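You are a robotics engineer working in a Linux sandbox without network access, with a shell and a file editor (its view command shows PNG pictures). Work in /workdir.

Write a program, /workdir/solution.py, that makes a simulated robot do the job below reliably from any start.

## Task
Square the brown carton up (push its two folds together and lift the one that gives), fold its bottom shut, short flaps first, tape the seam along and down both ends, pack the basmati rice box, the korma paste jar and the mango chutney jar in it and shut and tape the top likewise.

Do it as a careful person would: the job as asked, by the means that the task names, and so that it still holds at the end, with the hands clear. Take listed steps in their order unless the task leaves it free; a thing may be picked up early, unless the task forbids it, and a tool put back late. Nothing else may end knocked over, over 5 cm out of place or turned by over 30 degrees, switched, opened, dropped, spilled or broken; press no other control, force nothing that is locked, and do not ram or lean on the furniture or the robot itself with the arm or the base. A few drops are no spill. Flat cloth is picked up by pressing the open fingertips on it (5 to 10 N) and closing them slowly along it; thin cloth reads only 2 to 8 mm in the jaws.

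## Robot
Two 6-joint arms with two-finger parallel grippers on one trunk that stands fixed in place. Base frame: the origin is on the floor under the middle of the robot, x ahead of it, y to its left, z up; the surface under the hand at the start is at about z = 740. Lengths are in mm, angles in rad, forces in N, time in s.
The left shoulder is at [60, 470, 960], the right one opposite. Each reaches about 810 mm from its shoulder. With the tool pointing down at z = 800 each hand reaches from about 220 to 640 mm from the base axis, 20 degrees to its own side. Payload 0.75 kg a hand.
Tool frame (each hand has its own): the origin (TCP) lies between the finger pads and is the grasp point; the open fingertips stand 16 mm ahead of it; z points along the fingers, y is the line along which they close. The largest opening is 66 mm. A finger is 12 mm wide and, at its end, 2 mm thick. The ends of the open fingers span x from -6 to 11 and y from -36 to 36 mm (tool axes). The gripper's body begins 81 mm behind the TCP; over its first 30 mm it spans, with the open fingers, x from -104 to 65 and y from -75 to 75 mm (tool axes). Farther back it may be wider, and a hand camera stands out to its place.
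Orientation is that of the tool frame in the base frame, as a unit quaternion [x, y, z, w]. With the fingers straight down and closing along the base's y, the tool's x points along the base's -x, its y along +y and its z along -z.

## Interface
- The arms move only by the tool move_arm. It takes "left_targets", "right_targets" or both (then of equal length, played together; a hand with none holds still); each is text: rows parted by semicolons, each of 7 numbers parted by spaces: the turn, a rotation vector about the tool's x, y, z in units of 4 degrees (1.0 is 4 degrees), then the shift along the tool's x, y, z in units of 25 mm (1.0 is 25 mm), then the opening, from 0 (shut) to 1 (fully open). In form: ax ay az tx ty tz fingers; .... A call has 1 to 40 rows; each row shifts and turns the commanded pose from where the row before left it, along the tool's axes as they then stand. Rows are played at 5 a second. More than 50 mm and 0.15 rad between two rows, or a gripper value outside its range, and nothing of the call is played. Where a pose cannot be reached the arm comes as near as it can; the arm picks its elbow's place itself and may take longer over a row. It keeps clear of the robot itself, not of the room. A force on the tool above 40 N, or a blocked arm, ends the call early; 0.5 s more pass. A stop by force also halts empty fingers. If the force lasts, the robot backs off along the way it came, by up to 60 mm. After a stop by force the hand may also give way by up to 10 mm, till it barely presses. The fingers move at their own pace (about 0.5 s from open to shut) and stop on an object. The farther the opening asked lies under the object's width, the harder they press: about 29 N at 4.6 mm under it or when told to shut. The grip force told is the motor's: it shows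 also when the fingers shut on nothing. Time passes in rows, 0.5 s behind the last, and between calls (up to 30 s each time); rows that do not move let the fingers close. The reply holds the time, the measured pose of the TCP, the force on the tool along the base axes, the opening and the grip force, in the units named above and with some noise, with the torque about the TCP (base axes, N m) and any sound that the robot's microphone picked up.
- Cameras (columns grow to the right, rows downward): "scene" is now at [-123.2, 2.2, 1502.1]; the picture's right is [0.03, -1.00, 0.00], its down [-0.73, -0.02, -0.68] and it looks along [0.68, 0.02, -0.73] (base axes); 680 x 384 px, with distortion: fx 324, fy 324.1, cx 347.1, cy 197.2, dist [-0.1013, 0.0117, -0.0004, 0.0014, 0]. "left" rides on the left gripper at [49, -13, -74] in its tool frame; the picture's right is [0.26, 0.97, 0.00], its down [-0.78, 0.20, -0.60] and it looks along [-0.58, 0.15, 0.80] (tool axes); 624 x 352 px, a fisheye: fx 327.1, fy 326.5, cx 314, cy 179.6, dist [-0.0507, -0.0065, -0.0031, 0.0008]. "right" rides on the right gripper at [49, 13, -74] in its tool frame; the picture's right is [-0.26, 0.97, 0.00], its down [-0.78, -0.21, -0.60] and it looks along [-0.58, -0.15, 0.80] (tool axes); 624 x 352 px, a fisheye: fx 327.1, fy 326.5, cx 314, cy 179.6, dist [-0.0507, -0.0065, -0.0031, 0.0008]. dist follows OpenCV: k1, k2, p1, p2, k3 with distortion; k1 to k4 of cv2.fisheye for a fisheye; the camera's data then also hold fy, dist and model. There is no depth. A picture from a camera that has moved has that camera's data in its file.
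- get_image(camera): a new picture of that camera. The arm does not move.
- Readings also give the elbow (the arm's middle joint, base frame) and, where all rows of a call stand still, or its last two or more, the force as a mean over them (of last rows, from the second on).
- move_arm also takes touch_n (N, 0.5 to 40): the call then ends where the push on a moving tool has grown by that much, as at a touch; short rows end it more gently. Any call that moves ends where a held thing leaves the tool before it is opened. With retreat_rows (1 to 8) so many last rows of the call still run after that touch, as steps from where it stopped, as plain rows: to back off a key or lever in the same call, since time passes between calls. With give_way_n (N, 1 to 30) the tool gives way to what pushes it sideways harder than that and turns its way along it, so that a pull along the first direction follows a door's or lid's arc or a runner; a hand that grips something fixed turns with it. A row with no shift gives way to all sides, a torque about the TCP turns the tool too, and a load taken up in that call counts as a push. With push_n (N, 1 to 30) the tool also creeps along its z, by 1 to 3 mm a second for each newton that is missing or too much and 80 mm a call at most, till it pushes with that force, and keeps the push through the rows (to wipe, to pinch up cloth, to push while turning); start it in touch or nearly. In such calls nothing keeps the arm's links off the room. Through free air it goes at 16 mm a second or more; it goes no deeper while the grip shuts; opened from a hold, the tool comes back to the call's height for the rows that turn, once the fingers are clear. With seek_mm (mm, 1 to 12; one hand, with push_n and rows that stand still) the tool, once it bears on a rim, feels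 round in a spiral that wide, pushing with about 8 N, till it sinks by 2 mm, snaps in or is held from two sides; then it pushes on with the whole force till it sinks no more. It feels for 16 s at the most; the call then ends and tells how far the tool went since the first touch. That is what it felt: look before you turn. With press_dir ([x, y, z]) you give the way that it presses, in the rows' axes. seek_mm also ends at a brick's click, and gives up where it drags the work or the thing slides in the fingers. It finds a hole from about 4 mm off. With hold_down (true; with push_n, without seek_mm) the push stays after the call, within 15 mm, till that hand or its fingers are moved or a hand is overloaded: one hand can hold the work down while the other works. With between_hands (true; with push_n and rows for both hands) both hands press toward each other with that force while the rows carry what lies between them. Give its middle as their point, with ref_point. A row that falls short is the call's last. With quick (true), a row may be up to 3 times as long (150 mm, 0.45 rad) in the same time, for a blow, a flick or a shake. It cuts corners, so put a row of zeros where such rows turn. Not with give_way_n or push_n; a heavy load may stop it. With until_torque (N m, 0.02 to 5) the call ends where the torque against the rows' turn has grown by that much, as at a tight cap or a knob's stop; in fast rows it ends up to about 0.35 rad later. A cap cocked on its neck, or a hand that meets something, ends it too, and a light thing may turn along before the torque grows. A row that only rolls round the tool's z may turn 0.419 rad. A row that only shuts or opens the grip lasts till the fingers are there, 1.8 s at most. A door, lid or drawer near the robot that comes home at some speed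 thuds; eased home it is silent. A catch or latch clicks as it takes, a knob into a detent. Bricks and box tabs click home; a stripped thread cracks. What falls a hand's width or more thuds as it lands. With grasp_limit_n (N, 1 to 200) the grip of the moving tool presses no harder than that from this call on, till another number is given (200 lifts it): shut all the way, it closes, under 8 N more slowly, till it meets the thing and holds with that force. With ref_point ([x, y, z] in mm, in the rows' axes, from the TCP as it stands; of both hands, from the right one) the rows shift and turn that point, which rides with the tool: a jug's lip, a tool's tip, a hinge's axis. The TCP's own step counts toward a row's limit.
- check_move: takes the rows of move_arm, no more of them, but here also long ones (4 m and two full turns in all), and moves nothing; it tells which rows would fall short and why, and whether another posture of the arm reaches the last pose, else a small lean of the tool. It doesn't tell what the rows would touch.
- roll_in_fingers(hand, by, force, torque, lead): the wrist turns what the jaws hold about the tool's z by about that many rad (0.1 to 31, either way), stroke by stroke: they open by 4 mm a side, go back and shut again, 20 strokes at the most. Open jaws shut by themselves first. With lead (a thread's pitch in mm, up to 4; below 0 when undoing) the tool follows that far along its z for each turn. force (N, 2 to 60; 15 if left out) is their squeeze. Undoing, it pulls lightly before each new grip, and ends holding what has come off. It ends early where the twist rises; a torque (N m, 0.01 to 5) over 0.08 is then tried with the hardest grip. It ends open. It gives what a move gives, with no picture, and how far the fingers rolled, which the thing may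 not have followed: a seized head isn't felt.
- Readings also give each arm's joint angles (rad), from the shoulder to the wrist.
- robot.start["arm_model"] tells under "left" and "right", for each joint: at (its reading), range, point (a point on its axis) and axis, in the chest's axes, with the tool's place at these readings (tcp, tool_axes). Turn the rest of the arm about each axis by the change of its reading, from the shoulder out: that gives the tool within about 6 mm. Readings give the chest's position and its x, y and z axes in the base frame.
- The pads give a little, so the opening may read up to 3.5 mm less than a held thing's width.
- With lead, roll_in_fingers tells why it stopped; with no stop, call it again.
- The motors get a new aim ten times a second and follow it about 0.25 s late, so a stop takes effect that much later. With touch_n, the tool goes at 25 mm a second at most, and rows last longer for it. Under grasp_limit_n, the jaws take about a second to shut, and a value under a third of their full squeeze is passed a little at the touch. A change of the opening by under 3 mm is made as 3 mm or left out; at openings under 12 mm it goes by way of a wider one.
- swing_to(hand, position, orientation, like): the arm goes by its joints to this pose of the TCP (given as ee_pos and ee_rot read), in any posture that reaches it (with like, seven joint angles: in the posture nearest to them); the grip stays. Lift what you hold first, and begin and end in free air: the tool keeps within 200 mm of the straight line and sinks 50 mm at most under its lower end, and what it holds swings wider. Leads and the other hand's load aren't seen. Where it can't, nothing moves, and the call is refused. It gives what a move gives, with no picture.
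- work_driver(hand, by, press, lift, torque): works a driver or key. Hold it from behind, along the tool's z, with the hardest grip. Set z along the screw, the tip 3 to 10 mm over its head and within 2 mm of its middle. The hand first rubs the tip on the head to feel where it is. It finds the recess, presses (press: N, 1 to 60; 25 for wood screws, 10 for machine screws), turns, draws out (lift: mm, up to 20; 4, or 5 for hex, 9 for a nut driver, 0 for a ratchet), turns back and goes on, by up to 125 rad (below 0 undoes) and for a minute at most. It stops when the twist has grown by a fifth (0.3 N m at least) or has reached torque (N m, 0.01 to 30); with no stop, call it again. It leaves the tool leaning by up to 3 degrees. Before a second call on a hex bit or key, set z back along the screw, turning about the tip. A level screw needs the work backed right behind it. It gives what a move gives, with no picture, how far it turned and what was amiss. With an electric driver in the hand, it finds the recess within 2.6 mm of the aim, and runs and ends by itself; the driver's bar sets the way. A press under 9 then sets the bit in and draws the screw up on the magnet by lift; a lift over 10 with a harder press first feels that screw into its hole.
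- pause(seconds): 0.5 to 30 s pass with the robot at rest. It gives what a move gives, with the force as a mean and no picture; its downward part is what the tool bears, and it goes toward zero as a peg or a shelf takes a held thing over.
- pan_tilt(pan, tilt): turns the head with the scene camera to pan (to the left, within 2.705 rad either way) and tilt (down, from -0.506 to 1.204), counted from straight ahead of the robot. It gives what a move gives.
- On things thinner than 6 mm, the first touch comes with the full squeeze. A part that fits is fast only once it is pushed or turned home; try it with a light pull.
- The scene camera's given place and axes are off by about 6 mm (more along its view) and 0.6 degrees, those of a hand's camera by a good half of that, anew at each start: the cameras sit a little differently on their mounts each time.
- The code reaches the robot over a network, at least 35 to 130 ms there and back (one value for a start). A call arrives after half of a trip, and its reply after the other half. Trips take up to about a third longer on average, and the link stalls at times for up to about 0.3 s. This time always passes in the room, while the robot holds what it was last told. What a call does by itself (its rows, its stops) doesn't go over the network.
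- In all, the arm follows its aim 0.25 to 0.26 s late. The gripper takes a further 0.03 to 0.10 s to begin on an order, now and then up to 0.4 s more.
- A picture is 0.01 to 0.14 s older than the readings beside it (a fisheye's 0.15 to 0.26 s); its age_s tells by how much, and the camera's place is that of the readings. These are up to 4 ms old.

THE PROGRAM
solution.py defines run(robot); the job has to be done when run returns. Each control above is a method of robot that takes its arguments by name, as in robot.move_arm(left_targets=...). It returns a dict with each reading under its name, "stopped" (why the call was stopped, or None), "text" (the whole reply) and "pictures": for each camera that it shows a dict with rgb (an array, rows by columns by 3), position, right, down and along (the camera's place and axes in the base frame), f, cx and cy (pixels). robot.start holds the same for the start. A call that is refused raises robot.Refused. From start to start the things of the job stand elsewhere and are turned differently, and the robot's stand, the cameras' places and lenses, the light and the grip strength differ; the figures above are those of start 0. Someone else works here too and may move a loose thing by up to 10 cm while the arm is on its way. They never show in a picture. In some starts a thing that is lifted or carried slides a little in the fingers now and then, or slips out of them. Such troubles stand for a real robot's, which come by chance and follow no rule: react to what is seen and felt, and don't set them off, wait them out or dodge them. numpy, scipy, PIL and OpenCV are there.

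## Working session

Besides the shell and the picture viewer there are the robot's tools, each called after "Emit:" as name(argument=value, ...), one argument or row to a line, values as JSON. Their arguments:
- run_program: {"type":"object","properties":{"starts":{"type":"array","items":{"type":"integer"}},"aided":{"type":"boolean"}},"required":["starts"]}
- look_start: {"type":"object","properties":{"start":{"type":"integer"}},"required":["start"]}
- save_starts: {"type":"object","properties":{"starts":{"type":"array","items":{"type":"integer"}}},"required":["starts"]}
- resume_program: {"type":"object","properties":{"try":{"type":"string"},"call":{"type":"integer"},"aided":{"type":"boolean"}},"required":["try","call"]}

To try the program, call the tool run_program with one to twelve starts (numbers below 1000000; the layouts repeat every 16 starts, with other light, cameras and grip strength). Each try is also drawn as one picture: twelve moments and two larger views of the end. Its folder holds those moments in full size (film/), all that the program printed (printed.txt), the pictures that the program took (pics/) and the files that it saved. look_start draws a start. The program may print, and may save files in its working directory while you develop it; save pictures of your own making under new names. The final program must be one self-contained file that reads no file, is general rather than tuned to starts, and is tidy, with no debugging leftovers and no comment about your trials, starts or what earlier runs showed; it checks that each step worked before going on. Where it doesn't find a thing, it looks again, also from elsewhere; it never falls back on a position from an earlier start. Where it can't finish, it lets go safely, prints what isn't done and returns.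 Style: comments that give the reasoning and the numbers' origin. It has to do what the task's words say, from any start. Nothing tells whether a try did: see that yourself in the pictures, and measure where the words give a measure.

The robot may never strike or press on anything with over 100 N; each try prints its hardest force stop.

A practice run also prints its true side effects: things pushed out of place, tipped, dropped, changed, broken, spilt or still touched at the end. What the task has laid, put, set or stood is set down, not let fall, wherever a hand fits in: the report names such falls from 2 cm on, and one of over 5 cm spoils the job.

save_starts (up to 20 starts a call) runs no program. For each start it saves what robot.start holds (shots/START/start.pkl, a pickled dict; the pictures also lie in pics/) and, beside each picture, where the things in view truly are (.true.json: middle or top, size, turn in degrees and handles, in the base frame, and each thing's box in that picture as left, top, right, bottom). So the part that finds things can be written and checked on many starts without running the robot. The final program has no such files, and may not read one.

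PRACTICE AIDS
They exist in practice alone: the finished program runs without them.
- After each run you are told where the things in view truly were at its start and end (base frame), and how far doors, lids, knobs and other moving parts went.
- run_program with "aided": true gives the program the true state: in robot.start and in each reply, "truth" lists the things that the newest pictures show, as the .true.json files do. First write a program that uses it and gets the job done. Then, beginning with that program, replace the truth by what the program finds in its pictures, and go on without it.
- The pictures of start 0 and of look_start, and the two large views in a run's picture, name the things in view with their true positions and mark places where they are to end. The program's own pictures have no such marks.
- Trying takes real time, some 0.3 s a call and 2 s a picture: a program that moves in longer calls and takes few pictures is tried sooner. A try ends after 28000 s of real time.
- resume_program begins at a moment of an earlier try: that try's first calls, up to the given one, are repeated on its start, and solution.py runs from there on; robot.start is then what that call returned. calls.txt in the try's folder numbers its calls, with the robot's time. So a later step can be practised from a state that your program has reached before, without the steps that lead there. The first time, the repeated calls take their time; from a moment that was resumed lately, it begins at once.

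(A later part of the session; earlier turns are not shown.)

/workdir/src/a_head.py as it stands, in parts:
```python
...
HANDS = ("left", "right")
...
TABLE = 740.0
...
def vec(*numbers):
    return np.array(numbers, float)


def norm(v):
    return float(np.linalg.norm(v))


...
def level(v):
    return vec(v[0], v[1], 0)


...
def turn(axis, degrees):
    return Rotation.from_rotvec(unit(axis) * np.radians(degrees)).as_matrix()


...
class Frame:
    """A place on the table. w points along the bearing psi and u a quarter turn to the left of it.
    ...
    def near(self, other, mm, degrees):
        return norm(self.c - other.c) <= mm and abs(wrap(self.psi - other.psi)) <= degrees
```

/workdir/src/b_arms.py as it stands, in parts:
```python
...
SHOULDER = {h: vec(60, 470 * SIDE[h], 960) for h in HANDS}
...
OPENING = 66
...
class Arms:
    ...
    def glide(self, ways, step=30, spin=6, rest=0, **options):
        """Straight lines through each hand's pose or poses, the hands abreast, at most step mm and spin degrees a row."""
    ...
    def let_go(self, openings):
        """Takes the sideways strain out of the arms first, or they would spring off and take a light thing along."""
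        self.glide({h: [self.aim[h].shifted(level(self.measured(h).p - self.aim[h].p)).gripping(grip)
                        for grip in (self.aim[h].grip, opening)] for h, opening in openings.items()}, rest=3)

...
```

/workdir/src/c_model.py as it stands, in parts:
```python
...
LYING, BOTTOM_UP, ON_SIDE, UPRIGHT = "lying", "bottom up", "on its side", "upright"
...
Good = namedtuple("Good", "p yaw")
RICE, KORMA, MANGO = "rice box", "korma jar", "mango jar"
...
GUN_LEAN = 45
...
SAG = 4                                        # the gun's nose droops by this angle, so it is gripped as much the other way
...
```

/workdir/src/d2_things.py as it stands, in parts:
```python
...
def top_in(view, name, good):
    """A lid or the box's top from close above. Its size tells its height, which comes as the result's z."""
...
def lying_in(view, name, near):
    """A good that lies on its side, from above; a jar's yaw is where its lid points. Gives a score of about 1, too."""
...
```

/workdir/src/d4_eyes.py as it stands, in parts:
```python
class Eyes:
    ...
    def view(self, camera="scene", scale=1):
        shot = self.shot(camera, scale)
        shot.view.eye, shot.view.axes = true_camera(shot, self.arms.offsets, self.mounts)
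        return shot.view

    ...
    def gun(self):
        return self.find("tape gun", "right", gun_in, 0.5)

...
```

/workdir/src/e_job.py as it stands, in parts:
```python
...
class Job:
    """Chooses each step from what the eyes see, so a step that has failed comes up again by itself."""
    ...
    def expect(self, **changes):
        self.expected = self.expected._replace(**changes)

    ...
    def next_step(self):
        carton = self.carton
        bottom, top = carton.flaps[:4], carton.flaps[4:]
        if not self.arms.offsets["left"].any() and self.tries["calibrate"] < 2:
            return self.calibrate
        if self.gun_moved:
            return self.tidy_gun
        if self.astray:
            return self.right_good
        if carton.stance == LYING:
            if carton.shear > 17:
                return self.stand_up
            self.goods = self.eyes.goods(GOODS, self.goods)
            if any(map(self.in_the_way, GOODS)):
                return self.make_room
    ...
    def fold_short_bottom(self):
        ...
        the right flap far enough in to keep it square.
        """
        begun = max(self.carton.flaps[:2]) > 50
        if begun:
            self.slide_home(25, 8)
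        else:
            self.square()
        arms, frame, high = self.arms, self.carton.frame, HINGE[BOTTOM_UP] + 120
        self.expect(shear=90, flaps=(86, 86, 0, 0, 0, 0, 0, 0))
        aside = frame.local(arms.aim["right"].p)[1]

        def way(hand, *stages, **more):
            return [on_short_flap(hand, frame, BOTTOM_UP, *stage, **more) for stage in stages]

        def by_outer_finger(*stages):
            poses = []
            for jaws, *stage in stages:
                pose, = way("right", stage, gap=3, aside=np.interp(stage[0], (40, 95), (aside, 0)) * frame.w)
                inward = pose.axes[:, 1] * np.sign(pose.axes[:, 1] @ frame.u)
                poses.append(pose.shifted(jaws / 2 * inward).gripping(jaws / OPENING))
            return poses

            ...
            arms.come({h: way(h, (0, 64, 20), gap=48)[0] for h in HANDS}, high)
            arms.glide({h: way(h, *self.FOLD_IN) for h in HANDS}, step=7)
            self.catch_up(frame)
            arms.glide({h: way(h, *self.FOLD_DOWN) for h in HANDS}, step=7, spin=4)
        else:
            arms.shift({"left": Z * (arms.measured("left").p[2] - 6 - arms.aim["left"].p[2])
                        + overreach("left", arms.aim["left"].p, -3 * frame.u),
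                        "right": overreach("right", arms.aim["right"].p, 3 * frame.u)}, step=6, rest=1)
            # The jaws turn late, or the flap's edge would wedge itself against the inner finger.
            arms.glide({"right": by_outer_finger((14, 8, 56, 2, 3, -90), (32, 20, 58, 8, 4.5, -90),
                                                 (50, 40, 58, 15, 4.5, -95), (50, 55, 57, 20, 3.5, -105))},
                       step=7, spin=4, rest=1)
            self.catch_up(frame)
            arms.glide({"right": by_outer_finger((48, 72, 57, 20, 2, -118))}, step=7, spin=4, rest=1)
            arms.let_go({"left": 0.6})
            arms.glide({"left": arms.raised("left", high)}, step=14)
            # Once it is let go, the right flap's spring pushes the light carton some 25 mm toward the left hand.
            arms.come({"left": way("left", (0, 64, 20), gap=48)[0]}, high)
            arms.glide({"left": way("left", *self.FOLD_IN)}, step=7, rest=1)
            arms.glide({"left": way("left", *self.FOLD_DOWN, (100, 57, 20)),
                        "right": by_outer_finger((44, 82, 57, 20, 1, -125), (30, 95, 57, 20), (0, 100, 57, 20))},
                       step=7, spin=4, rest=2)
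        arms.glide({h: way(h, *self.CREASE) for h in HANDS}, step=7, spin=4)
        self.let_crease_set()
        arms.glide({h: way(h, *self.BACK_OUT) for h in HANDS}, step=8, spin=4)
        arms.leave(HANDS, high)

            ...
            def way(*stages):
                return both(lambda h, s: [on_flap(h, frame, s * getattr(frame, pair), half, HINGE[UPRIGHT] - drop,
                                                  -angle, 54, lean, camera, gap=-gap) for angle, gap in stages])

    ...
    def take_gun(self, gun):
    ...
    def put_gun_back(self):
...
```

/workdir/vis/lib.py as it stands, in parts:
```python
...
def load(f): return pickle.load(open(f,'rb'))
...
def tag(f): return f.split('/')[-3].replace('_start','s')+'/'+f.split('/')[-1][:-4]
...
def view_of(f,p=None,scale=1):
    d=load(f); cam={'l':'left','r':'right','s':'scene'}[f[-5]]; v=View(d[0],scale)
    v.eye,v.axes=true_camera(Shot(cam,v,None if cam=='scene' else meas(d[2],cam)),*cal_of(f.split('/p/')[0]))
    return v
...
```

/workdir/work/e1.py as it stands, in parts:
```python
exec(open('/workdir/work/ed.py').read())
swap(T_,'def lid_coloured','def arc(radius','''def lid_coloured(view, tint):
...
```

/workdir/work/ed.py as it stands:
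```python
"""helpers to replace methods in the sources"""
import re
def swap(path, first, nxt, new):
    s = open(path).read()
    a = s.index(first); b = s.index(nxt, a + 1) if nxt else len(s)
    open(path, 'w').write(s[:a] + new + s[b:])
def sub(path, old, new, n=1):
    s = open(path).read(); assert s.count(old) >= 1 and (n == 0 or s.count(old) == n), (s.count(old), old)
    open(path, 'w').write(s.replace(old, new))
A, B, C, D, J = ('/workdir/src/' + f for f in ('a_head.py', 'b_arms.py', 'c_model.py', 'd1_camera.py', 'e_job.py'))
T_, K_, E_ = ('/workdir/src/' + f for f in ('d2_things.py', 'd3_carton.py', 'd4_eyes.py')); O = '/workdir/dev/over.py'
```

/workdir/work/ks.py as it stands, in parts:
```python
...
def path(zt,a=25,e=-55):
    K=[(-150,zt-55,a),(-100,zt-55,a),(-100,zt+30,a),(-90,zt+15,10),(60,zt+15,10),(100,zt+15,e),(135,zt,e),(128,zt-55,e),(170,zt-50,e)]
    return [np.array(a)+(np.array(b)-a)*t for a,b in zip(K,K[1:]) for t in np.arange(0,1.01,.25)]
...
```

```bash
cd /workdir && cat src/d4_eyes.py; sed -n 176,360p src/e_job.py
```

```text
class Eyes:
    """Takes the pictures and finds the things of the job in them."""

    def __init__(self, arms):
        self.arms, self.mounts = arms, {camera: np.zeros(6) for camera in CAMERAS}
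        self.goods_view = None

    def shot(self, camera, scale=1):
        view = View(self.arms.call("get_image", camera=camera)["pictures"][camera], scale)
        return Shot(camera, view, self.arms.reading(camera) if camera in HANDS else None)

    def view(self, camera="scene", scale=1):
        shot = self.shot(camera, scale)
        shot.view.eye, shot.view.axes = true_camera(shot, self.arms.offsets, self.mounts)
        return shot.view

    def calibrate(self, carton):
        """Hands and cameras are up to 20 mm and 6 degrees from where they are read; looks at the table take that out."""
        arms, shots = self.arms, [self.shot("scene")]
        # One hand comes in over the middle as the other goes out.
        for left, right in zip(LOOKS, LOOKS[::-1]):
            arms.swing({"left": pose_for("left", left).gripping(1), "right": pose_for("right", right * MIRROR).gripping(1)})
            arms.call("pause", seconds=0.5)
            shots += [self.shot(hand) for hand in HANDS]
        arms.offsets, self.mounts = calibration(shots, surface_with(carton.frame))
        for hand in HANDS:
            arms.put_at(hand, HOME[hand])

    def find(self, what, hand, detect, least, view=None):
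        """Tries the head's camera, then the hand's own from four places, its picture shrunk to the head's scale."""
        score, found = detect(view or self.view())
        if score >= least:
            return found
        for x, y in ((300, 470), (420, 330), (300, 240), (360, 60)):
            self.arms.swing({hand: within_reach(hand, Pose(vec(x, y * SIDE[hand], 1060), DOWN, 1))})
            score, found = detect(self.view(hand, 0.5))
            if score >= least:
                self.arms.put_at(hand, HOME[hand])
                return found
        raise Setback(f"the {what} is nowhere to be seen")

    def carton(self, expected, before, lost):
        """The carton after a step, which may have left it as before; with lost, it may be anywhere near."""
        ranges = {k: (int(min(pair)) - 16, min(int(max(pair)) + 16, 108 if k % 4 < 2 else 92))
                  for k, pair in enumerate(zip(expected.flaps, before.flaps)) if np.ptp(pair) > 15}
        if lost and expected.stance == BOTTOM_UP and max(expected.flaps[2:]) < 25:
            ranges = dict.fromkeys((0, 1), (-12, 108))

        def detect(view):
            edges, reach = Edges(view), (170, 44) if lost else (110, 16)
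            score, carton = located(edges, expected, *reach)
            if before is not expected:
                other_score, other = located(edges, before, *reach)
                if other_score > 1.1 * score:
                    score, carton = other_score, other
            if lost and ranges:
                carton = located(edges, fit_flaps(edges, carton, ranges), 0, 0)[1]
            return score, fit_flaps(edges, carton, ranges)

        # The score is in mm of edge, each worth about 0.3: even the shut carton has more than 350.
        return self.find("carton", "right", detect, 270)

    def carton_by_hands(self, guess, mm=0):
        """The carton while the hands hide part of it."""
        return located(Edges(self.view()), guess, mm, 12)[1]

    def carton_under_hand(self, hand, carton):
        """The carton's frame as that hand's own camera sees it, which is the right one to aim that hand by."""
        return Frame(carton.frame.c + offset_in(self.view(hand, 0.3), carton), carton.frame.psi)

    def goods(self, names, last):
        view = self.goods_view = self.view()
        return {name: self.find(name, "left", rice_in if name == RICE else lambda v: jar_in(v, name, last.get(name)), 0.5, view)
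                for name in names}

    def good_under_hand(self, name, good):
        score, seen = top_in(self.view("left"), name, good)
        if score < (0.55 if name == RICE else 0.8):
            raise Setback(f"the {name} is not under the hand")
        return seen

    def strayed_to(self, name, guess):
        seen = newly_in(self.view(), self.goods_view, name)
        return guess if seen is None else seen

    def lying(self, name, near):
        """The good if it lies on its side, else None. From anywhere but right above, a standing box looks as wide."""
        focus = vec(-63, 17, 131)    # in the tool's axes: what the camera sees between the open fingertips
        for _ in range(2):
            # At this lean the camera looks down, and the gripper's long side keeps off the trunk and the wall.
            jaws = unit(level(SHOULDER["left"] - near)) * (1 if near[0] < 420 else -1)
            axes = turn(jaws, 26) @ tool_axes(-Z, jaws)
            pose = Pose(near + (TABLE + JAR_RADIUS) * Z - axes @ focus, axes, 1)
            self.arms.swing({"left": within_reach("left", pose, pivot=focus)})
            self.arms.call("pause", seconds=0.5)
            score, good = lying_in(self.view("left", 0.5), name, near)
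            near = good.p
        return good if score > 0.8 else None

    def room(self, name, goods):
        return room_in(self.view(), name, goods)

    def gun(self):
        return self.find("tape gun", "right", gun_in, 0.5)

    def gun_under_hand(self, gun):
        score, seen = handle_in(self.view("right"), gun)
        if score < 0.7:
            raise Setback("the tape gun is not under the hand")
        return seen

    def roller(self, guess, along):
        """The roller in the right tool's axes."""
        view, hand = self.view(), self.arms.measured("right")
        lying = hand.axes @ turn(Y, -GUN_LEAN)
        score, seen = roller_in(view, lying[:, (1, 0, 2)] * (-1, 1, -1), hand.p + hand.axes @ guess, along)
        return hand.axes.T @ (seen - hand.p) if score > 0.3 else guess

    def tape_on(self, carton):
        """The share of the seam under tape, and its lengths down both ends; the right hand looks behind the carton."""
        view = self.view()
        if tape_along(view, carton) < 0.5:
            return 0, 0, 0
        pose = Pose(carton.frame.at(-205, -15, HINGE[carton.stance] + 60), turn(Z, carton.frame.psi + 90) @ DOWN, 1)
        self.arms.swing({"right": within_reach("right", pose)})
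        behind = self.view("right", 0.3)
        behind.eye -= offset_in(behind, carton._replace(flaps=SHUT[carton.stance]))
        self.arms.put_at("right", HOME["right"])
        return tape_along(view, carton), tape_down(view, carton, 1), tape_down(behind, carton, -1)
    @staticmethod
    def grip_on(name, good):
        p = vec(good.p[0], good.p[1], TABLE + 57)
        if name == RICE:
            pose = either_way("left", Pose(p, tool_axes(-Z, heading(good.yaw + 90))), 0)
        else:
            pose = Pose(p, tool_axes(-Z, np.cross(Z, p - SHOULDER["left"])))
        return pose

    def pick(self, name):
        """Takes a good from above; gives how the hand leans on it and how high above its foot the hand holds it."""
        arms, good = self.arms, self.goods[name]
        self.handled, plain = name, self.grip_on(name, good)
        # Leaned about its fingertips, the hand keeps both of them as far from the top's edges as before.
        grip = within_reach("left", plain, pivot=TIP * Z)
        arms.swing({"left": within_reach("left", grip.shifted(190 * Z)).gripping(1)})
        for _ in range(3):
            hover = grip.shifted(Z * (48 + abs(grip.axes[2, 1]) * OPENING / 2))
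            arms.glide({"left": hover}, step=20, rest=1)
            arms.settle({"left": hover.p})
            # Hand and camera share whatever error the calibration has left, so it drops out.
            guess, good = good, self.eyes.good_under_hand(name, good)
            plain = plain.turned(Z, good.yaw - guess.yaw if name == RICE else 0).shifted(level(good.p - guess.p))
            grip = within_reach("left", plain.shifted(np.clip(good.p[2], -8, 8) * Z), pivot=TIP * Z)
            if norm(level(good.p - guess.p)) < 20:
                break
        miss = grip.p - arms.measured("left").p
        arms.glide({"left": Pose(arms.aim["left"].p + level(miss), grip.axes)}, step=8)
        for share in (0.7, 0.3):
            arms.shift({"left": share * miss[2] * Z}, step=8, rest=1)
            # In free air the hand hangs below its aim.
            if arms.measured("left").p[2] > arms.aim["left"].p[2] + 6:
                raise Setback(f"a finger stands on the {name}")
        arms.settle({"left": grip.p}, weights=(1, 1, 1))
        arms.grip({"left": 0})
        if not 36 < arms.width("left") < 58:
            raise Setback(f"the {name} is not in the jaws")
        held = arms.measured("left").p
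        self.good_rest = Pose(level(held) + TABLE * Z, grip.axes), held[2] - TABLE
        return plain.axes.T @ grip.axes, held[2] - TABLE

    def put(self, foot, height, over, aside=np.zeros(3)):
        """Carries the good at the height over, lowers it so far aside of its place, slides it there and sets it down."""
        arms = self.arms
        arms.glide({"left": arms.raised("left", over)}, step=15)
        arms.swing({"left": within_reach("left", foot.shifted(aside + Z * (over - foot.p[2])))}, step=25, spin=6)
        if self.in_carton(foot.p):
            self.confirm()

        def above(step):
            return within_reach("left", foot.shifted(step + height * Z), limit=FULL_STRETCH - 8)

        hover = above(aside + 75 * Z)
        arms.glide({"left": hover}, step=12, rest=1)
        arms.settle({"left": hover.p})
        low = arms.aim["left"].p - hover.p + 30 * Z
        arms.glide({"left": [above(low + aside), above(low)]}, step=8, rest=1)
        arms.set_down({"left": foot.p[2] + height})
        if arms.measured("left").p[2] > foot.p[2] + height + 22:
            raise Setback(f"the {self.handled} bears on something before it is down")
        self.good_rest = None
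        arms.let_go({"left": (arms.width("left") + 11) / OPENING})
        arms.glide({"left": arms.raised("left", over)}, step=12)
        self.handled = None

    def in_carton(self, point):
        return self.carton.stance == UPRIGHT and (abs(self.carton.frame.local(point)[:2]) < (HALF_LONG, HALF_SHORT)).all()

    def right_good(self):
        """A good that has slipped or was missed may lie on its side. It stays astray till it is no longer seen lying."""
        name = next(iter(self.astray))
        place = self.eyes.strayed_to(name, self.astray.pop(name))
        if self.in_carton(place):
            return self.packed.append(name)
        self.handled, self.goods[name] = name, self.goods[name]._replace(p=place)
        room = self.eyes.room(name, self.goods)
        good = self.eyes.lying(name, place)
        if good:
            ways = [heading(good.yaw + spin) for spin in ((90, -90) if name == RICE else (180,))]
            ends = good.p + 85 * np.array(ways)
            beyond_reach = np.maximum(0, np.linalg.norm(ends - level(SHOULDER["left"]), axis=1) - 560)
            way = ways[np.argmax(np.minimum(room(ends), 70) - beyond_reach / 2)]
            self.tip_up(name, good.p + LYING_HALF * way, way)
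            self.astray[name] = good.p
        self.arms.put_at("left", HOME["left"])
        self.handled = None

    def tip_up(self, name, edge, way):
        """Two fingertips, astride a jar, press 10 mm from the top's edge and draw it over the lower one.

        A jar follows them slowly round its arc. The light box slides away instead, unless the stroke is brisk.
        """
        arms, across = self.arms, np.cross(Z, way)
        top, lean, step, *stages = ((45, 10, 49, (8, -4), (54, -16), (80, -13)) if name == RICE else
                                    (49, 20, 5, (8, -4), (20, -10), (30, -20), (40, -27), (58, -16)))
        # On a stroke toward the trunk, the wrist stays back so that the gripper clears the base plate.
        lean += min(0, way[0]) * np.interp(edge[0], (270, 390), (40, 0))
        plain = either_way("left", Pose(edge + (TABLE + top + TIP) * Z, tool_axes(-Z, across), 28 / OPENING), 0)

        def at(ahead, up):
            return within_reach("left", plain.turned(across, lean, TIP * Z).shifted(ahead * way + up * Z), pivot=TIP * Z)

        hover = at(-10, 26)
        arms.swing({"left": at(-10, 110)})
        arms.glide({"left": hover}, step=15, rest=1)
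        arms.settle({"left": hover.p})
        lead = arms.aim["left"].p - hover.p
        arms.glide({"left": at(-10, -4).shifted(lead)}, step=5, rest=1)
        arms.glide({"left": [at(*stage).shifted(lead) for stage in stages]}, step=step, rest=1)
        arms.glide({"left": arms.raised("left", TABLE + 200)}, step=12)

    def off_the_work(self, points):
        """How far each point lies outside what the work sweeps, the flat carton's present place included."""
        corners = SWEPT + [self.carton.frame.at(u, w, 0) for u, w in ((135, -127), (235, 0), (135, 127))
                           if self.carton.stance == LYING]
        hull = cv2.convexHull(np.float32(corners)[:, :2].copy())
        return np.array([-cv2.pointPolygonTest(hull, (p[0], p[1]), True) for p in points])

    def too_far(self, name):
        """Only with the hand leaned can the arm reach it, and so it couldn't be put into the carton."""
        return stretch("left", self.grip_on(name, self.goods[name])) > STRETCH

    def in_the_way(self, name):
        good = self.goods[name]
        if name in self.parked and norm(good.p - self.parked[name].p) < 25:
            return False
        return self.too_far(name) or (self.carton.stance == LYING and
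                                      self.off_the_work(discs(name, good.p, good.yaw)).min() < JAR_RADIUS + 22)

    def parking(self, name, room):
        """The roomiest spot near the work, and outside it, where the hand can take the thing from straight above."""
        x, y = np.mgrid[260:620:8, 100:520:8]
        spots = np.stack([x.ravel(), y.ravel(), 0 * x.ravel()], 1).astype(float)
        reach = np.linalg.norm(spots - level(SHOULDER["left"]), axis=1)
        spots = spots[(reach > 235) & (reach < 550)]
        best = None
        for yaw in (90, 135, 0) if name == RICE else (0,):
            outside = np.min([self.off_the_work(disc) for disc in discs(name, spots, yaw)], 0) - JAR_RADIUS
            free = np.min([room(disc) for disc in discs(name, spots, yaw)], 0) - JAR_RADIUS
            cost = outside + 10 * np.maximum(0, 30 - free) + 40 * np.maximum(0, 36 - outside) + 1e5 * (free < 10)
            if name in self.parked:
                # It did not get or stay there, so another spot is better.
                cost += 300 * (np.linalg.norm(spots - self.parked[name].p, axis=1) < 40)
            if best is None or cost.min() < best[0]:
                best = cost.min(), Good(spots[cost.argmin()], yaw)
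        if best[0] >= 1e4:
            raise Setback(f"there is no room to put the {name} aside")
        return best[1]

    def make_room(self):
        name = min(filter(self.in_the_way, self.goods), key=lambda n: norm(self.goods[n].p - SHOULDER["left"]))
        spot = self.parking(name, self.eyes.room(name, self.goods))
        lean, height = self.pick(name)
        # A leaned grip must keep its lean; turn it so that the wrist stays bent, off its singular straight.
        plain = self.grip_on(name, spot)
        options = [Pose(plain.p, turn(Z, spin) @ plain.axes @ lean)
                   for spin in ((0, 180) if name == RICE else (0, 60, -60, 120, -120))]

        def awkward(pose):
            q = joints_for("left", pose)
            if q is None or (pose.p - 104 * pose.axes[:, 0])[0] < 200:
                return 1e3
            return abs(q[5]) / 10 + max(0, abs(q[5]) - 160) * 10 + max(0, 25 - q[4]) * 2

        self.parked[name] = spot
        self.put(Pose(spot.p + TABLE * Z, min(options, key=awkward).axes), height, TABLE + 175)
        self.goods[name] = spot
        self.arms.put_at("left", HOME["left"])

    # Each good's place (u, w), and where it is lowered, well clear of the others. The third of the
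    # carton at the right end stays empty, for the right flap is creased through it.
    PLACES = {RICE: ((50, 0), (50, 0)), KORMA: ((12, -35), (-20, -20)), MANGO: ((12, 35), (-40, 24))}

    def pack(self):
        name, frame = next(iter(self.goods)), self.carton.frame
        if not self.in_carton(self.goods[name].p):
            _, height = self.pick(name)
            (u, w), entry = self.PLACES[name]
            # The gripper's long side points to the carton's middle.
            grip = Pose(frame.at(u, w, TABLE + 2 * CARD + height), tool_axes(-Z, frame.u * np.sign(w or 1)))
            foot = (either_way("left", grip, 0) if name == RICE else grip).shifted(-height * Z)
            self.put(foot, height, TABLE + 275, frame.at(*entry, 0) - level(foot.p))
            self.arms.put_at("left", HOME["left"])
        self.packed.append(name)
```

```bash
cd /workdir && sed -n '/^def top_in/,/^def /p;/^def lying_in/,/^def /p' src/d2_things.py; grep -n "right_good" runs/148_start70/log.txt | head -3; W=150 ./sl 70 $(grep -m1 -o '^== [0-9]* right_good' runs/148_start70/log.txt | cut -d' ' -f2) "" 148 | head -14; grep -n "^def " vis/lib.py; grep -h " lying " runs/14[4-8]*/log.txt | head -5
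```

```text
def top_in(view, name, good):
    """A lid or the box's top from close above. Its size tells its height, which comes as the result's z."""
    edges, tint = Edges(view), tints(view)
    image = blurred(coloured(tint, BLUE) if name == RICE else lid_coloured(view, tint), 2)
    if name == RICE:
        yaw, spin, tangents = good.yaw, 4, np.repeat([Y, X], (24, 24), 0)
        inner, line, outer = (np.vstack([patch((-short, short), np.linspace(-48, 48, 12), GOOD_TOP),
                                         patch(np.linspace(-20, 20, 12), (-long, long), GOOD_TOP)])
                              for long, short in RICE_HALF + vec(-2, 0, 2)[:, None])
    else:
        # On its near side the lid is seen against the jar, so only the far side has a contrast in colour.
        yaw, spin, tangents = bearing(good.p - view.eye), 0, arc(1, 0, 90, 450, 48)
        line = arc(LID_RADIUS, GOOD_TOP, count=48)
        inner, outer = (arc(LID_RADIUS + more, GOOD_TOP, -110, 110) for more in (-2, 2))

    def score(places):
        return (shows(view, image, inner, places) - shows(view, image, outer, places)
                + edges.support(placed(line, places), turned(tangents, places), edges.coarse).mean(-1))

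    fit, (x, y, yaw, rise) = climb(score, lattice((*good.p[:2], yaw, -2), (28, 28, 2 * spin, 14), (14, 14, 2, 2)),
                                   (2, 2, spin, 6))
    return fit, Good(vec(x, y, rise), yaw)


def newly_in(view, earlier, name):
def lying_in(view, name, near):
    """A good that lies on its side, from above; a jar's yaw is where its lid points. Gives a score of about 1, too."""
    edges, tint = Edges(view), tints(view)
    image, shares = coloured(tint, COOL), np.linspace(-0.8, 0.8, 6)
    if name == RICE:
        side = patch(LYING_HALF, np.linspace(-48, 48, 12), TABLE + 2 * RICE_HALF[1])
        ends = patch(LYING_HALF * shares, RICE_HALF[0] * vec(-1, 1), side[0, 2])
        marks = []
    else:
        side = np.vstack([patch(JAR_RADIUS, np.linspace(-28, 6, 8), TABLE + JAR_RADIUS),
                          patch(LID_RADIUS, np.linspace(24, 34, 4), TABLE + JAR_RADIUS)])
        ends, neck, lid, body = (np.vstack([arc(radius, w, -55, 55, 6)[:, (0, 2, 1)] + side[0, 2] * Z for radius, w in rings])
                                 for rings in (((25, -LYING_HALF), (22, 36)), ((20, 19),), ((22, 26), (22, 32)), ((27, -9), (27, 7))))
        gold, chutney = lid_coloured(view, tint), coloured(tint, CHUTNEY)
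        dark = np.minimum(cv2.morphologyEx(np.log(view.rgb[..., 0] + 20), cv2.MORPH_BLACKHAT, np.ones((9, 9))), 0.5)
        image = np.max([image, gold, chutney], 0)
        marks = [(0.3 * (gold - 1), lid), (0.3 * ((gold if name == KORMA else chutney) - 1), body), (dark, neck)]
    line = np.vstack([side, side * (-1, 1, 1), ends])
    outward = np.repeat([X, -X, -Y, Y], (12, 12, 6, 6), 0)
    image = blurred(image, 1.5)
    marks += [(image, line - 4 * outward), (-image, line + 4 * outward)]

    def score(places):
        return (sum(shows(view, mark, points, places) for mark, points in marks)
                + edges.support(placed(line, places), turned(np.cross(Z, outward), places), edges.coarse).mean(-1))

    fit, (x, y, yaw, _) = climb(score, lattice((*near[:2], 0, 0), (66, 66, 180, 0), (13, 13, 18, 0)), (4, 4, 8, 0))
    return fit, Good(vec(x, y, 0), yaw)


def gun_in(view):
75:== 4 right_good @81 t=141 real 194
79:right_good: the left hand cannot reach [647.  68. 914.]
80:!! [90] the left hand cannot reach [647.  68. 914.] :: within_reach:195 < at:1441 < tip_up:1444 < right_good:1423
== 4 right_good @81 t=141 real 194
 [84] room 0.1s: 
 [85] l [598 132 884] e[-8 0 -11] F[-12 11 1] w65.8 | (445,-205) 0 
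 [88] l [575 126 880] e[-5 0 -20] F[-5 5 -3] w65.8 | (445,-205) 0 
right_good: the left hand cannot reach [647. 68. 914.]
!! [90] the left hand cannot reach [647. 68. 914.] :: within_reach:195 < at:1441 < tip_up:1444 < right_good:1423
 [92] l [580 125 1010] e[0 -1 -30] F[3 -4 -5] w65.8 | (445,-205) 0 
 [93] r [299 -469 1053] e[-1 1 -7] F[1 1 -4] w66.0 | (445,-205) 0 
 [94] l [302 470 1057] e[-278 344 17] F[7 0 3] w65.8 | 
 [95] r [299 -470 1053] e[-1 0 -7] F[0 1 -4] w66.0 | 
-- @95
 carton score 574.49
 [96] carton 0.6s: lying [451.3 -208.6] psi 0.2 sh 2 flaps [0 0 0 0 0 0 0 0] | err [-3.6 6.3] 0.2 true sh 2 [0 0 0 0 0 0 0 0] tilt 0
4:def load(f): return pickle.load(open(f,'rb'))
5:def shots(what,pat='1*',cam='*'):
11:def tag(f): return f.split('/')[-3].replace('_start','s')+'/'+f.split('/')[-1][:-4]
12:def meas(r,h): return Pose(vec(*r[h+'_ee_pos']),Rotation.from_quat(r[h+'_ee_rot']).as_matrix())
13:def grid(ims,cols,out='/workdir/work/a.png'):
19:def label(a,t):
21:def first_truth(run,name):
27:def cal_of(run):
32:def view_of(f,p=None,scale=1):
36:def true_hand(f,h): return bent(h,meas(load(f)[2],h),cal_of(f.split('/p/')[0])[0][h])
37:def draw(v,c,img=None,col=(0,255,0),k=3):
42:def crop(img,c,w=400,h=330): return cv2.getRectSubPix(img,(w,h),(float(c[0]),float(c[1])))
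43:def revive(o):
   [4] carton 0.6s: lying [ 412.3 -253.6] psi -11.6 sh 2 flaps [0 0 0 0 0 0 0 0] | err [-2.8 12.5] 0.7 true  sh 2 [0 0 0 0 0 0 0 0] tilt 0 EYE-OFF
   [40] carton 0.2s: lying [ 397.5 -248.4] psi -11.8 sh 2 flaps [0 0 0 0 0 0 0 0] | err [-0.9 -3.1] 0.5 true  sh 2 [0 0 0 0 0 0 0 0] tilt 0
   [4] carton 0.7s: lying [439.7 -99.4] psi 0.6 sh 2 flaps [0 0 0 0 0 0 0 0] | err [ 5.6 -5.3] 0.6 true  sh 2 [0 0 0 0 0 0 0 0] tilt 0
   [40] carton 0.3s: lying [ 445.4 -110.9] psi -0.2 sh 2 flaps [0 0 0 0 0 0 0 0]
   [4] carton 0.7s: lying [441.4 -52.8] psi -0.3 sh 2 flaps [0 0 0 0 0 0 0 0] | err [ 2.1 -3.7] -0.3 true  sh 2 [0 0 0 0 0 0 0 0] tilt 0
```

```bash
cd /workdir && sed -n '/    def take_gun/,/    def gun_pose/p;/    def tape(self)/,/    def take_by_the_ends/p' src/e_job.py; sed -n '/^def gun_in/,/^def roller_in/p' src/d2_things.py; grep -n "GUN\|ROLLER" src/c_model.py
```

```text
    def take_gun(self, gun):
        arms = self.arms

        def grip_on(gun):
            return Pose(gun.at(HANDLE_U, -50, TABLE + 28), turn(Z, gun.psi + 180) @ DOWN @ turn(Y, GUN_LEAN + SAG), 0.9)

        arms.swing({"right": grip_on(gun).shifted(200 * Z)})
        arms.glide({"right": grip_on(gun).shifted(60 * Z)}, step=20, rest=1)
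        home = self.gun_home = self.gun_home or gun
        back = grip_on(home).p - grip_on(gun).p, turn(Z, home.psi - gun.psi)
        gun = self.eyes.gun_under_hand(gun)
        grip = grip_on(gun)
        self.gun_moved = True
        # One fingertip ends only 13 mm from the roll, so the hand comes down farther back.
        arms.glide({"right": grip.shifted(45 * Z - 16 * gun.w)}, step=8, rest=1)
        arms.settle({"right": grip.p - 16 * gun.w})
        low = arms.aim["right"].shifted(-45 * Z)
        arms.glide({"right": [low, low.shifted(16 * gun.w)]}, step=10, rest=1)
        arms.grip({"right": 0})
        if not 17 < arms.width("right") < 27:
            raise Setback("the tape gun's handle is not in the jaws")
        self.gun_rest = Pose(arms.measured("right").p + back[0], back[1] @ grip.axes)
        self.roller = ROLLER
        arms.shift({"right": 200 * Z}, step=12)

    def put_gun_back(self):
        arms, rest = self.arms, self.gun_rest
        arms.swing({"right": rest.shifted(200 * Z)}, step=25, spin=6)
        arms.glide({"right": rest.shifted(30 * Z)}, step=12, rest=1)
        arms.settle({"right": rest.p})
        arms.set_down({"right": rest.p[2]})
        arms.grip({"right": 0.8})
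        self.gun_rest = None
        arms.shift({"right": 150 * Z}, step=15)
        arms.put_at("right", HOME["right"])

    def tidy_gun(self):
        """The gun shifts in the jaws at work and may slip out of them: it is set right if it lies far off."""
        gun = self.eyes.gun()
        if gun.near(self.gun_home, 32, 18):
            self.gun_moved = False
        else:
            self.take_gun(gun)
            self.put_gun_back()

    def gun_pose(self, frame, u, w, z, tilt):
    def tape(self):
        """One strip, from the right end to the left one, while the left hand holds the flaps and the carton down."""
        self.slide_home()
        arms, gun, top = self.arms, self.eyes.gun(), HINGE[self.carton.stance] + 2
        self.hold_seam(top)
        self.expect(flaps=SHUT[self.carton.stance])
        frame = self.eyes.carton_by_hands(self.expected).frame
        self.take_gun(gun)
        self.tape_up_right_end(frame, top)
        self.tape_along_top(frame, top, -45, 15)
        # The tape now holds the flaps, and the left hand moves out of the roller's way.
        arms.shift({"left": 45 * Z}, step=12)
        beside = fingers_at("left", frame.at(45, 52, top + 35), frame.w, 45, 0, grip=1)
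        arms.glide({"left": beside}, step=12, spin=5, rest=1)
        arms.settle({"left": beside.p})
        arms.shift({"left": -47 * Z}, step=8, rest=1)
        frame = self.eyes.carton_by_hands(self.expected).frame
        self.roller = self.eyes.roller(self.roller, 4)
        self.tape_along_top(frame, top, 60, 104)
        self.tape_down_left_end(frame, top)
        arms.leave(["left"], top + 100)
        self.put_gun_back()

    def note_tape(self):
        self.carton = self.expected = self.carton._replace(flaps=SHUT[self.carton.stance])
        self.taped.append(self.carton.stance)
        self.tries["tape"] = self.tries["tidy_gun"] = 0

    def taping_step(self):
        """The strip is good if it covers the seam and runs 36 mm, a third of the wall, or more down both ends."""
        seam, *ends = self.eyes.tape_on(self.carton)
        return self.note_tape if seam > 0.95 and min(ends) >= 36 else self.tape

    # --- turning over --------------------------------------------------------------------------

    def take_by_the_ends(self, w, z):
def gun_in(view):
    """The tape gun as it lies: a red hub in an orange roll, and a red handle. Gives a score of up to 1, too."""
    tint = tints(view)
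    red, orange = coloured(tint, RED), coloured(tint, ORANGE)
    top = TABLE + 55

    def roll(places, middle=(0, 0)):
        return (shows(view, red, arc(32, top, middle=middle), places) + shows(view, orange, arc(46, top, middle=middle), places)) / 2

    _, hub = climb(roll, lattice((480, -400, 0, 0), (300, 400, 0, 0), (40, 50, 0, 0)), (6, 6, 0, 0), 2)
    along = np.linspace(*HANDLE_W, 12)[1:-1]

    def whole(places):
        return (roll(places, ROLL) + shows(view, red, patch(HANDLE_U + vec(-6, 6), along, HANDLE_TOP - 8), places)
                - shows(view, red, patch(HANDLE_U + vec(-24, 24), along, HANDLE_TOP - 16), places)) / 2

    turns = [(*Frame(hub, psi).at(-ROLL[0], -ROLL[1], 0)[:2], psi, 0) for psi in range(-180, 180, 3)]
    fit, (x, y, psi, _) = climb(whole, np.array(turns), (3, 3, 2, 0), 2)
    return fit, Frame((x, y), psi)


def handle_in(view, gun):
    """The gun's frame from the outline of its red handle, seen from close above. Gives a score of up to 1, too."""
    red = blurred(coloured(tints(view), RED), 1.5)
    front = HANDLE_W[1]
    inner, outer = (np.vstack([patch(HANDLE_U + vec(-1, 1) * (HANDLE_HALF + more), np.linspace(front - 80, front - 6, 12), HANDLE_TOP - 3),
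                               patch(HANDLE_U + np.linspace(-6, 6, 12), front + more, HANDLE_TOP - 3)]) for more in (-1.5, 1.5))
    fit, (x, y, psi, _) = climb(lambda places: shows(view, red, inner, places) - shows(view, red, outer, places),
                                lattice((*gun.c[:2], gun.psi, 0), (44, 44, 16, 0), (22, 22, 8, 0)), (2, 2, 2, 6))
    return fit, Frame((x, y), psi)


def roller_in(view, axes, roller, along):
39:GUN_LEAN = 45
40:ROLLER, ROLLER_AXLE, ROLLER_RADIUS = turn(Y, -GUN_LEAN) @ vec(186, 35, 12), turn(Y, -GUN_LEAN) @ Z, 13
```

```bash
cd /workdir && sed -n 1,36p vis/lib.py; ls -t vis/*.py | head -5; ls -d runs/1[34]* | sed 's/runs.//' | tr '\n' ' ' | cut -c1-900
```

```text
import glob,pickle,sys,os,time
for f in sorted(glob.glob('/workdir/src/[a-d]*.py')): exec(compile(open(f).read(),f,'exec'))
np.set_printoptions(precision=1,suppress=True,linewidth=200)
def load(f): return pickle.load(open(f,'rb'))
def shots(what,pat='1*',cam='*'):
    for f in sorted(glob.glob(f'/workdir/runs/{pat}/p/*{cam}.pkl')):
        d=load(f)
        if len(d)<4: continue
        p,t,r,n=d
        if n.get('what')==what: yield f,p,{x['name']:x for x in t or []},r,n
def tag(f): return f.split('/')[-3].replace('_start','s')+'/'+f.split('/')[-1][:-4]
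def meas(r,h): return Pose(vec(*r[h+'_ee_pos']),Rotation.from_quat(r[h+'_ee_rot']).as_matrix())
def grid(ims,cols,out='/workdir/work/a.png'):
    h=max(a.shape[0] for a in ims); w=max(a.shape[1] for a in ims); rows=-(-len(ims)//cols); M=np.zeros((h*rows,w*cols,3),np.uint8)
    for i,a in enumerate(ims):
        a=np.clip(a,0,255); a=a if a.ndim==3 else np.dstack([a]*3)
        M[i//cols*h:i//cols*h+a.shape[0],i%cols*w:i%cols*w+a.shape[1]]=a
    cv2.imwrite(out,M[...,::-1])
def label(a,t):
    a=np.ascontiguousarray(np.clip(a,0,255).astype(np.uint8)); cv2.putText(a,t,(2,11),0,.4,(0,255,255),1); return a
def first_truth(run,name):
    for f in sorted(glob.glob(f'{run}/p/*.pkl')):
        for x in load(f)[1] or []:
            if x['name']==name: return x
from functools import lru_cache
@lru_cache(None)
def cal_of(run):
    S=sorted(glob.glob(f'{run}/state/*.pkl'),key=lambda s:-int(os.path.basename(s)[:-4]))
    s=load(S[0]) if S else {}
    if 'cal' in s: return s['cal']
    return {h:np.zeros(6) for h in HANDS},{**{h:np.zeros(6) for h in HANDS},'scene':np.r_[0,0,0,np.degrees(Rotation.from_matrix(s.get('mend',np.eye(3))).as_rotvec())]}
def view_of(f,p=None,scale=1):
    d=load(f); cam={'l':'left','r':'right','s':'scene'}[f[-5]]; v=View(d[0],scale)
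    v.eye,v.axes=true_camera(Shot(cam,v,None if cam=='scene' else meas(d[2],cam)),*cal_of(f.split('/p/')[0]))
    return v
def true_hand(f,h): return bent(h,meas(load(f)[2],h),cal_of(f.split('/p/')[0])[0][h])
vis/tp4.py
vis/tp3.py
vis/tp2.py
vis/tp1.py
vis/rol11.py
130_start40 130_start41 130_start42 130_start43 130_start44 130_start45 130_start46 130_start47 130_start50 130_start53 130_start54 130_start55 131_start43 131_start44 131_start47 131_start48 131_start49 131_start50 131_start51 131_start52 131_start53 131_start54 131_start55 131_start56 132_start43 133_start43 134_start43 135_start43 136_start43 136_start44 136_start50 136_start53 136_start57 136_start58 136_start61 136_start62 136_start63 136_start64 136_start67 136_start68 137_start64 138_start44 139_start64 140_start58 141_start58 141_start64 142_start64 143_start43 143_start44 143_start50 143_start53 143_start57 143_start62 143_start67 144_start50 144_start62 144_start67 145_start43 145_start44 145_start50 145_start57 145_start61 146_start43 146_start44 146_start50 146_start57 146_start61 146_start62 147_start43 147_start50 147_start57 147_start62 148_start69 148_start70 148_start71 
```

```bash
cd /workdir && cat vis/tp4.py | head -30; cat > vis/up1.py <<'EOF'
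exec(open('/workdir/vis/lib.py').read())
from collections import Counter
c=Counter()
for f in sorted(glob.glob('/workdir/runs/14[5-8]*/p/*l.pkl')):
    d=load(f)
    if len(d)>3: c[str(d[3].get('what'))]+=1
print(c)
d=load('/workdir/runs/148_start70/p/090l.pkl') if os.path.exists('/workdir/runs/148_start70/p/090l.pkl') else None
print(d and {k:str(v)[:200] for k,v in d[3].items()})
EOF
python3 vis/up1.py
```

```text
exec(open('/workdir/vis/tp2.py').read())
import re
ims=[]
for s,sl in [(62,slice(-2,None)),(50,slice(-2,None)),(44,slice(8,10)),(57,slice(-2,None))]:
    L=re.findall(r'LY \[(\d+)\] . ([\d.-]+)',open(f'/workdir/runs/146_start{s}/log.txt').read())[sl]
    for c,sc0 in L:
        f=f'/workdir/runs/146_start{s}/p/{int(c):03d}l.pkl'
        p,T,r,n=load(f); name=n['name']; t=next((x for x in T or [] if x['name']==TN[name]),None)
        v=view_of(f,scale=0.5); V=view_of(f)
        h=true_hand(f,'left'); near=level(h.p+TIP*h.axes[:,2])
        sc,g=lying_in(v,name,near)
        im=np.uint8(V.rgb).copy(); x,y=V.pixels(g.p+(TABLE+27)*Z); cv2.circle(im,(int(x),int(y)),4,(0,255,0),-1)
        x2,y2=V.pixels(g.p+(TABLE+27)*Z+33*heading(g.yaw)); cv2.line(im,(int(x),int(y)),(int(x2),int(y2)),(0,255,0),1)
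        x,y=V.pixels(near+(TABLE+27)*Z); cv2.circle(im,(int(x),int(y)),4,(255,0,255),-1)
        ims.append(label(cv2.resize(im,None,fx=.62,fy=.62,interpolation=cv2.INTER_AREA),f'{tag(f)} {name[:5]} {sc0} {sc:.2f} tilt {t and t["tilt"]}'))
grid(ims,4)
Counter({'tipped hand': 316, 'calib': 216, 'good': 141, 'goods': 26, 'carton_under_hand': 21, 'room': 20})
{'what': 'room', 'args': "('korma jar', {'rice box': {'_t': 'Good', 'a': (array([335.2, 247.8,   0. ]), np.float64(-43.37061686406771))}, 'korma jar': {'_t': 'Good', 'a': (array([660.,  85.,   0.]), 0)}, 'mango jar': {'_t': 'G", 'tilt': '0.17490442532825923', 'z': '741.8418934171408'}
```

```bash
cd /workdir && cat > vis/up1.py <<'EOF'
exec(open('/workdir/vis/lib.py').read())
import re
TN={RICE:'basmati rice box',KORMA:'korma paste jar',MANGO:'mango chutney jar'}
F=[]
for d in sorted(glob.glob('/workdir/runs/14[67]_*')):
    for c,sc0 in re.findall(r'LY \[(\d+)\] . ([\d.-]+)',open(d+'/log.txt').read())[1::2]:
        f=f'{d}/p/{int(c):03d}l.pkl'; F.append((f,load(f)[3]['name']))
F+=[(f,KORMA) for f in sorted(glob.glob('/workdir/runs/148_start70/p/*l.pkl')) if int(f[-8:-5])>84][:6]
out=[]
for f,name in F:
    if name==RICE: continue
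    p,T,r,n=load(f); t=next((x for x in T or [] if x['name']==TN[name]),None)
    if not t: continue
    pos=vec(*t['middle'])
    sc,g=lying_in(view_of(f,scale=0.5),name,level(pos))
    V=view_of(f)
    # where a lid would be that is seen in the same direction
    q=V.eye+(g.p+(TABLE+27)*Z-V.eye)*(V.eye[2]-TABLE-36)/(V.eye[2]-TABLE-27)
    s2,u=top_in(V,name,Good(level(q),0))
    out.append((t.get('tilt',0)>45,round(s2,2),round(sc,2),round(norm(level(pos-SHOULDER['left']))),tag(f)))
for o in sorted(out): print(*o,end=' | ')
EOF
python3 vis/up1.py
```

```text
Traceback (most recent call last):
  File "/workdir/vis/up1.py", line 14, in <module>
    pos=vec(*t['middle'])
             ~^^^^^^^^^^
KeyError: 'middle'
```

```bash
cd /workdir && python3 - <<'EOF'
import pickle
d=pickle.load(open('runs/148_start70/p/090l.pkl','rb'))
print([x for x in d[1] if 'korma' in x['name']])
EOF
```

```text
[{'name': 'korma paste jar', 'centre': [617.0, 91.0, 773.0], 'size': [54.0, 54.0, 66.0], 'yaw': 145.0, 'tilt': 0, 'foot_top_z': [740.0, 806.0]}]
```

```bash
cd /workdir && sed -i "s/t\['middle'\]/t['centre']/" vis/up1.py && python3 vis/up1.py
```

```text
False 0.94 0.43 627 146s44/309l | False 1.02 0.51 468 147s62/195l | False 1.03 0.6 353 147s50/245l | False 1.03 0.61 361 147s50/127l | False 1.05 0.36 484 146s61/170l | False 1.07 0.64 468 147s57/298l | False 1.1 0.52 615 146s44/188l | False 1.12 0.45 461 146s62/141l | False 1.13 0.42 481 147s57/347l | False 1.13 0.72 500 146s57/127l | False 1.14 0.56 362 146s50/290l | False 1.15 0.71 366 146s50/126l | False 1.2 0.5 461 146s57/171l | False 1.2 0.57 358 146s61/258l | False 1.2 0.6 380 146s61/126l | False 1.21 0.44 562 146s43/111l | False 1.21 0.63 623 147s50/172l | False 1.23 0.68 560 146s44/277l | False 1.26 0.58 554 147s43/111l |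 False 1.28 1.12 674 148s70/101l | False 1.29 1.11 674 148s70/115l | False 1.3 0.43 469 146s61/302l | False 1.3 1.11 674 148s70/087l | False 1.31 0.41 555 147s43/140l | False 1.31 0.52 542 146s44/126l | False 1.33 1.17 674 148s70/090l | False 1.35 1.18 674 148s70/104l | False 1.36 1.17 674 148s70/118l | True 0.33 1.14 485 146s61/287l | True 0.33 1.31 609 146s50/320l | True 0.37 0.73 628 146s50/335l | True 0.38 0.46 622 146s62/171l | True 0.38 1.4 461 146s57/156l | True 0.4 1.17 599 147s50/156l | True 0.43 1.62 607 147s50/276l | True 0.44 1.57 591 146s44/172l | True 0.45 0.86 611 146s44/156l | True 0.53 1.33 615 147s62/225l | True 0.54 1.33 461 146s61/155l | True 0.6 1.38 479 147s57/332l | True 0.67 0.95 388 146s50/111l | True 0.67 1.43 461 146s62/126l | True 0.69 0.96 380 147s50/112l | True 0.74 1.28 680 147s62/306l | True 0.77 1.27 674 147s62/240l | True 0.78 1.27 680 147s62/320l | True 0.78 1.29 680 147s62/334l | True 0.8 1.29 678 147s62/275l | True 0.8 1.46 469 147s62/180l | True 0.81 1.3 678 147s62/289l | True 0.82 1.42 451 147s62/144l | True 0.83 1.31 676 147s62/258l | True 0.84 1.33 524 146s44/111l | True 0.88 1.4 459 147s57/283l | True 0.91 1.51 365 146s61/111l | True 0.91 1.62 368 146s61/243l | True 0.95 1.51 534 146s44/261l | True 0.99 1.23 722 147s50/291l | True 1.01 1.25 722 147s50/375l | True 1.01 1.53 437 147s62/126l | True 1.02 1.23 722 147s50/361l | True 1.02 1.57 353 146s50/275l | True 1.03 1.23 722 147s50/333l | True 1.03 1.24 722 147s50/347l | True 1.04 1.21 722 147s50/319l | True 1.04 1.22 722 147s50/305l | True 1.05 1.49 446 147s62/162l | 
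```

```bash
cd /workdir && python3 - <<'EOF'
exec(open('/workdir/work/ed.py').read())
sub(J,'''            arms.glide({"right": by_outer_finger((48, 72, 57, 20, 2, -118))}, step=7, spin=4, rest=1)
            arms.let_go({"left": 0.6})''','''            # From under a steeper flap, the flap's spring would squeeze the light carton out once it is let go.
            arms.glide({"right": by_outer_finger((48, 72, 57, 20, 2, -118))}, step=7, spin=4, rest=1)
            arms.let_go({"left": 0.6, "right": 48 / OPENING})''')
sub(J,'''            # Once it is let go, the right flap's spring pushes the light carton some 25 mm toward the left hand.
''','')
sub(J,'''        self.expect(shear=90, flaps=(86, 86, 0, 0, 0, 0, 0, 0))
        aside =''','''        aside =''')
sub(J,'''            # The jaws turn late, or''','''            self.expect(shear=85, flaps=(20, 36, 0, 0, 0, 0, 0, 0))
            # The jaws turn late, or''')
sub(J,'''        arms.glide({h: way(h, *self.CREASE) for h in HANDS}, step=7, spin=4)
''','''        self.expect(shear=90, flaps=(86, 86, 0, 0, 0, 0, 0, 0))
        arms.glide({h: way(h, *self.CREASE) for h in HANDS}, step=7, spin=4)
''')
sub(E_,'''        return good if score > 0.8 else None''','''        # Far out, the camera looks at a slant and sees a standing jar's side, but then its lid fits better.
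        standing = 0 if name == RICE else top_in(self.view("left"), name, good)[0]
        return good if score > max(0.8, standing) else None''')
sub(J,'''        if self.gun_moved:
''','''        if self.gun_moved and (self.tries["tidy_gun"] < 4 or UPRIGHT in self.taped):
''')
sub(J,'''    def take_gun(self, gun):
''','''    def take_gun(self, gun, lean=GUN_LEAN + SAG):
''')
sub(J,'turn(Y, GUN_LEAN + SAG), 0.9)','turn(Y, lean), 0.9)')
sub(J,'''            self.take_gun(gun)
            self.put_gun_back()
''','''            # Only from straight above does the hand reach a handle that points any way.
            self.take_gun(gun, GUN_LEAN if gun.near(self.gun_home, np.inf, 40) else 0)
            self.put_gun_back()
''')
EOF
sed -n '/^class Frame/,/^class Set/p' src/a_head.py; cat work/tip5.py | head -40; grep -n "HANDLE_\|^ROLL\|SAG" src/c_model.py; grep -n "def go_on\|EXTRA\|def work" -A6 dev/over.py | head -50
```

```text
class Frame:
    """A place on the table. w points along the bearing psi and u a quarter turn to the left of it.

    For the carton, u runs along its long walls toward the left hand's end, w away from the robot.
    """

    def __init__(self, centre, psi):
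        self.c, self.psi = level(centre), float(psi)
        self.w, self.u = heading(psi), heading(psi + 90)

    def at(self, u, w, z):
        return self.c + u * self.u + w * self.w + z * Z

    def local(self, point):
        d = point - self.c
        return vec(d @ self.u, d @ self.w, d[2])

    def near(self, other, mm, degrees):
        return norm(self.c - other.c) <= mm and abs(wrap(self.psi - other.psi)) <= degrees


RNG = np.random.default_rng()
def truth_of(s, name):
    r = s.arms.call('get_image', camera='scene'); T = r['truth']
    t = next((x for x in T if x['name'] == TNAME[name]), TRUTH[TNAME[name]]); c = vec(*t['centre'])
    if name == RICE: return Good(level(c), t['yaw']), t['tilt']
    lid = min((vec(*x['centre']) for x in T if x['name'] == 'lid'), key=lambda p: norm(p - c), default=c)
    return Good(level(c), bearing(lid - c)), t['tilt']

def knock(s, name):
    arms = s.arms; g = s.goods[name]; lean, height = s.pick(name)
    arms.glide({'left': arms.raised('left', TABLE + 175)}, step=15)
    for k in range(300):
        yaw = RNG.uniform(-180, 180); p = g.p + unit(level(SHOULDER['left'] - g.p)) * k / 5
        low = Pose(p + (TABLE + 68) * Z, tool_axes(-Z, heading(yaw + 90)) @ lean).turned(heading(yaw if name == RICE else yaw + 90), RNG.choice([50, -50]))
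        qs = [joints_for('left', low.shifted(z * Z - b * low.axes[:, 2]), 580) for z in (0, 120) for b in (0, 45)]
        if all(q is not None and abs(q[5]) < 150 and abs(q[3]) < 100 and 20 < q[4] < 110 and q[1] < 66 for q in qs) and (low.p - 250 * low.axes[:, 2])[0] > 230 and low.axes[2, 2] < -0.6: break
    high = low.shifted(120 * Z); back = -45 * low.axes[:, 2]
    arms.swing({'left': high}, step=25); arms.glide({'left': low}, step=12, rest=1); arms.grip({'left': 1}); s.good_rest = None
    arms.glide({'left': [low.shifted(back), high.shifted(back), high]}, step=12)
    raise Setback('knocked ' + name)
TODO = list(GOODS) * 2
def tipping(s):
    if not TODO: raise Enough
    s.tries.clear(); name = TODO.pop(0); s.goods = s.eyes.goods(GOODS, s.goods); knock(s, name)
Job.tipping = tipping
_next = Job.next_step
Job.next_step = lambda s: _next(s) if not s.arms.offsets['left'].any() or s.astray else s.tipping
_lying_in = lying_in
def lying_in(view, name, near):
    sc, g = _lying_in(view, name, near); t = TRUTH[TNAME[name]]
    print(f'      LY [{N[0]}] {name[0]} {sc:.2f} rough {norm(level(near - t["centre"])):.0f} fine {norm(level(g.p - t["centre"])):.0f} tilt {t["tilt"]}', '' if TNAME[name] in FRESH else 'stale'); return sc, g
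_lying = Eyes.lying
def lying(s, name, near): NOTE.clear(); NOTE.update(what='tipped hand', name=name, h=160); return _lying(s, name, near)
Eyes.lying = lying
36:HANDLE_U, HANDLE_W, HANDLE_HALF, HANDLE_TOP = -17, (-156, -30), 11, TABLE + 44
37:ROLL = (10, 38)                                # (u, w) of the roll's axle
40:ROLLER, ROLLER_AXLE, ROLLER_RADIUS = turn(Y, -GUN_LEAN) @ vec(186, 35, 12), turn(Y, -GUN_LEAN) @ Z, 13
41:SAG = 4                                        # the gun's nose droops by this angle, so it is gripped as much the other way
```

```bash
cd /workdir && cat > work/gunturn.py <<'EOF'
TODO = [(100, 40, 0), (-100, 30, -20), (55, -30, 0), (160, 40, -20), (-55, 60, 0), (-150, 0, 0)]
def turning(s):
    if not TODO: raise Enough
    s.tries.clear(); a, dx, dy = TODO.pop(0); gun = s.eyes.gun(); home = s.gun_home or gun
    s.gun_home = Frame(home.c + vec(dx, dy, 0), home.psi + a)
    try:
        s.take_gun(gun, 0); s.put_gun_back()
    finally: s.gun_home = home
Job.turning = turning
_next = Job.next_step
Job.next_step = lambda s: _next(s) if not s.arms.offsets['left'].any() or s.gun_moved else s.turning
EOF
./bld x=work/gunturn.py patience=5
```

```text
(no output)
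```

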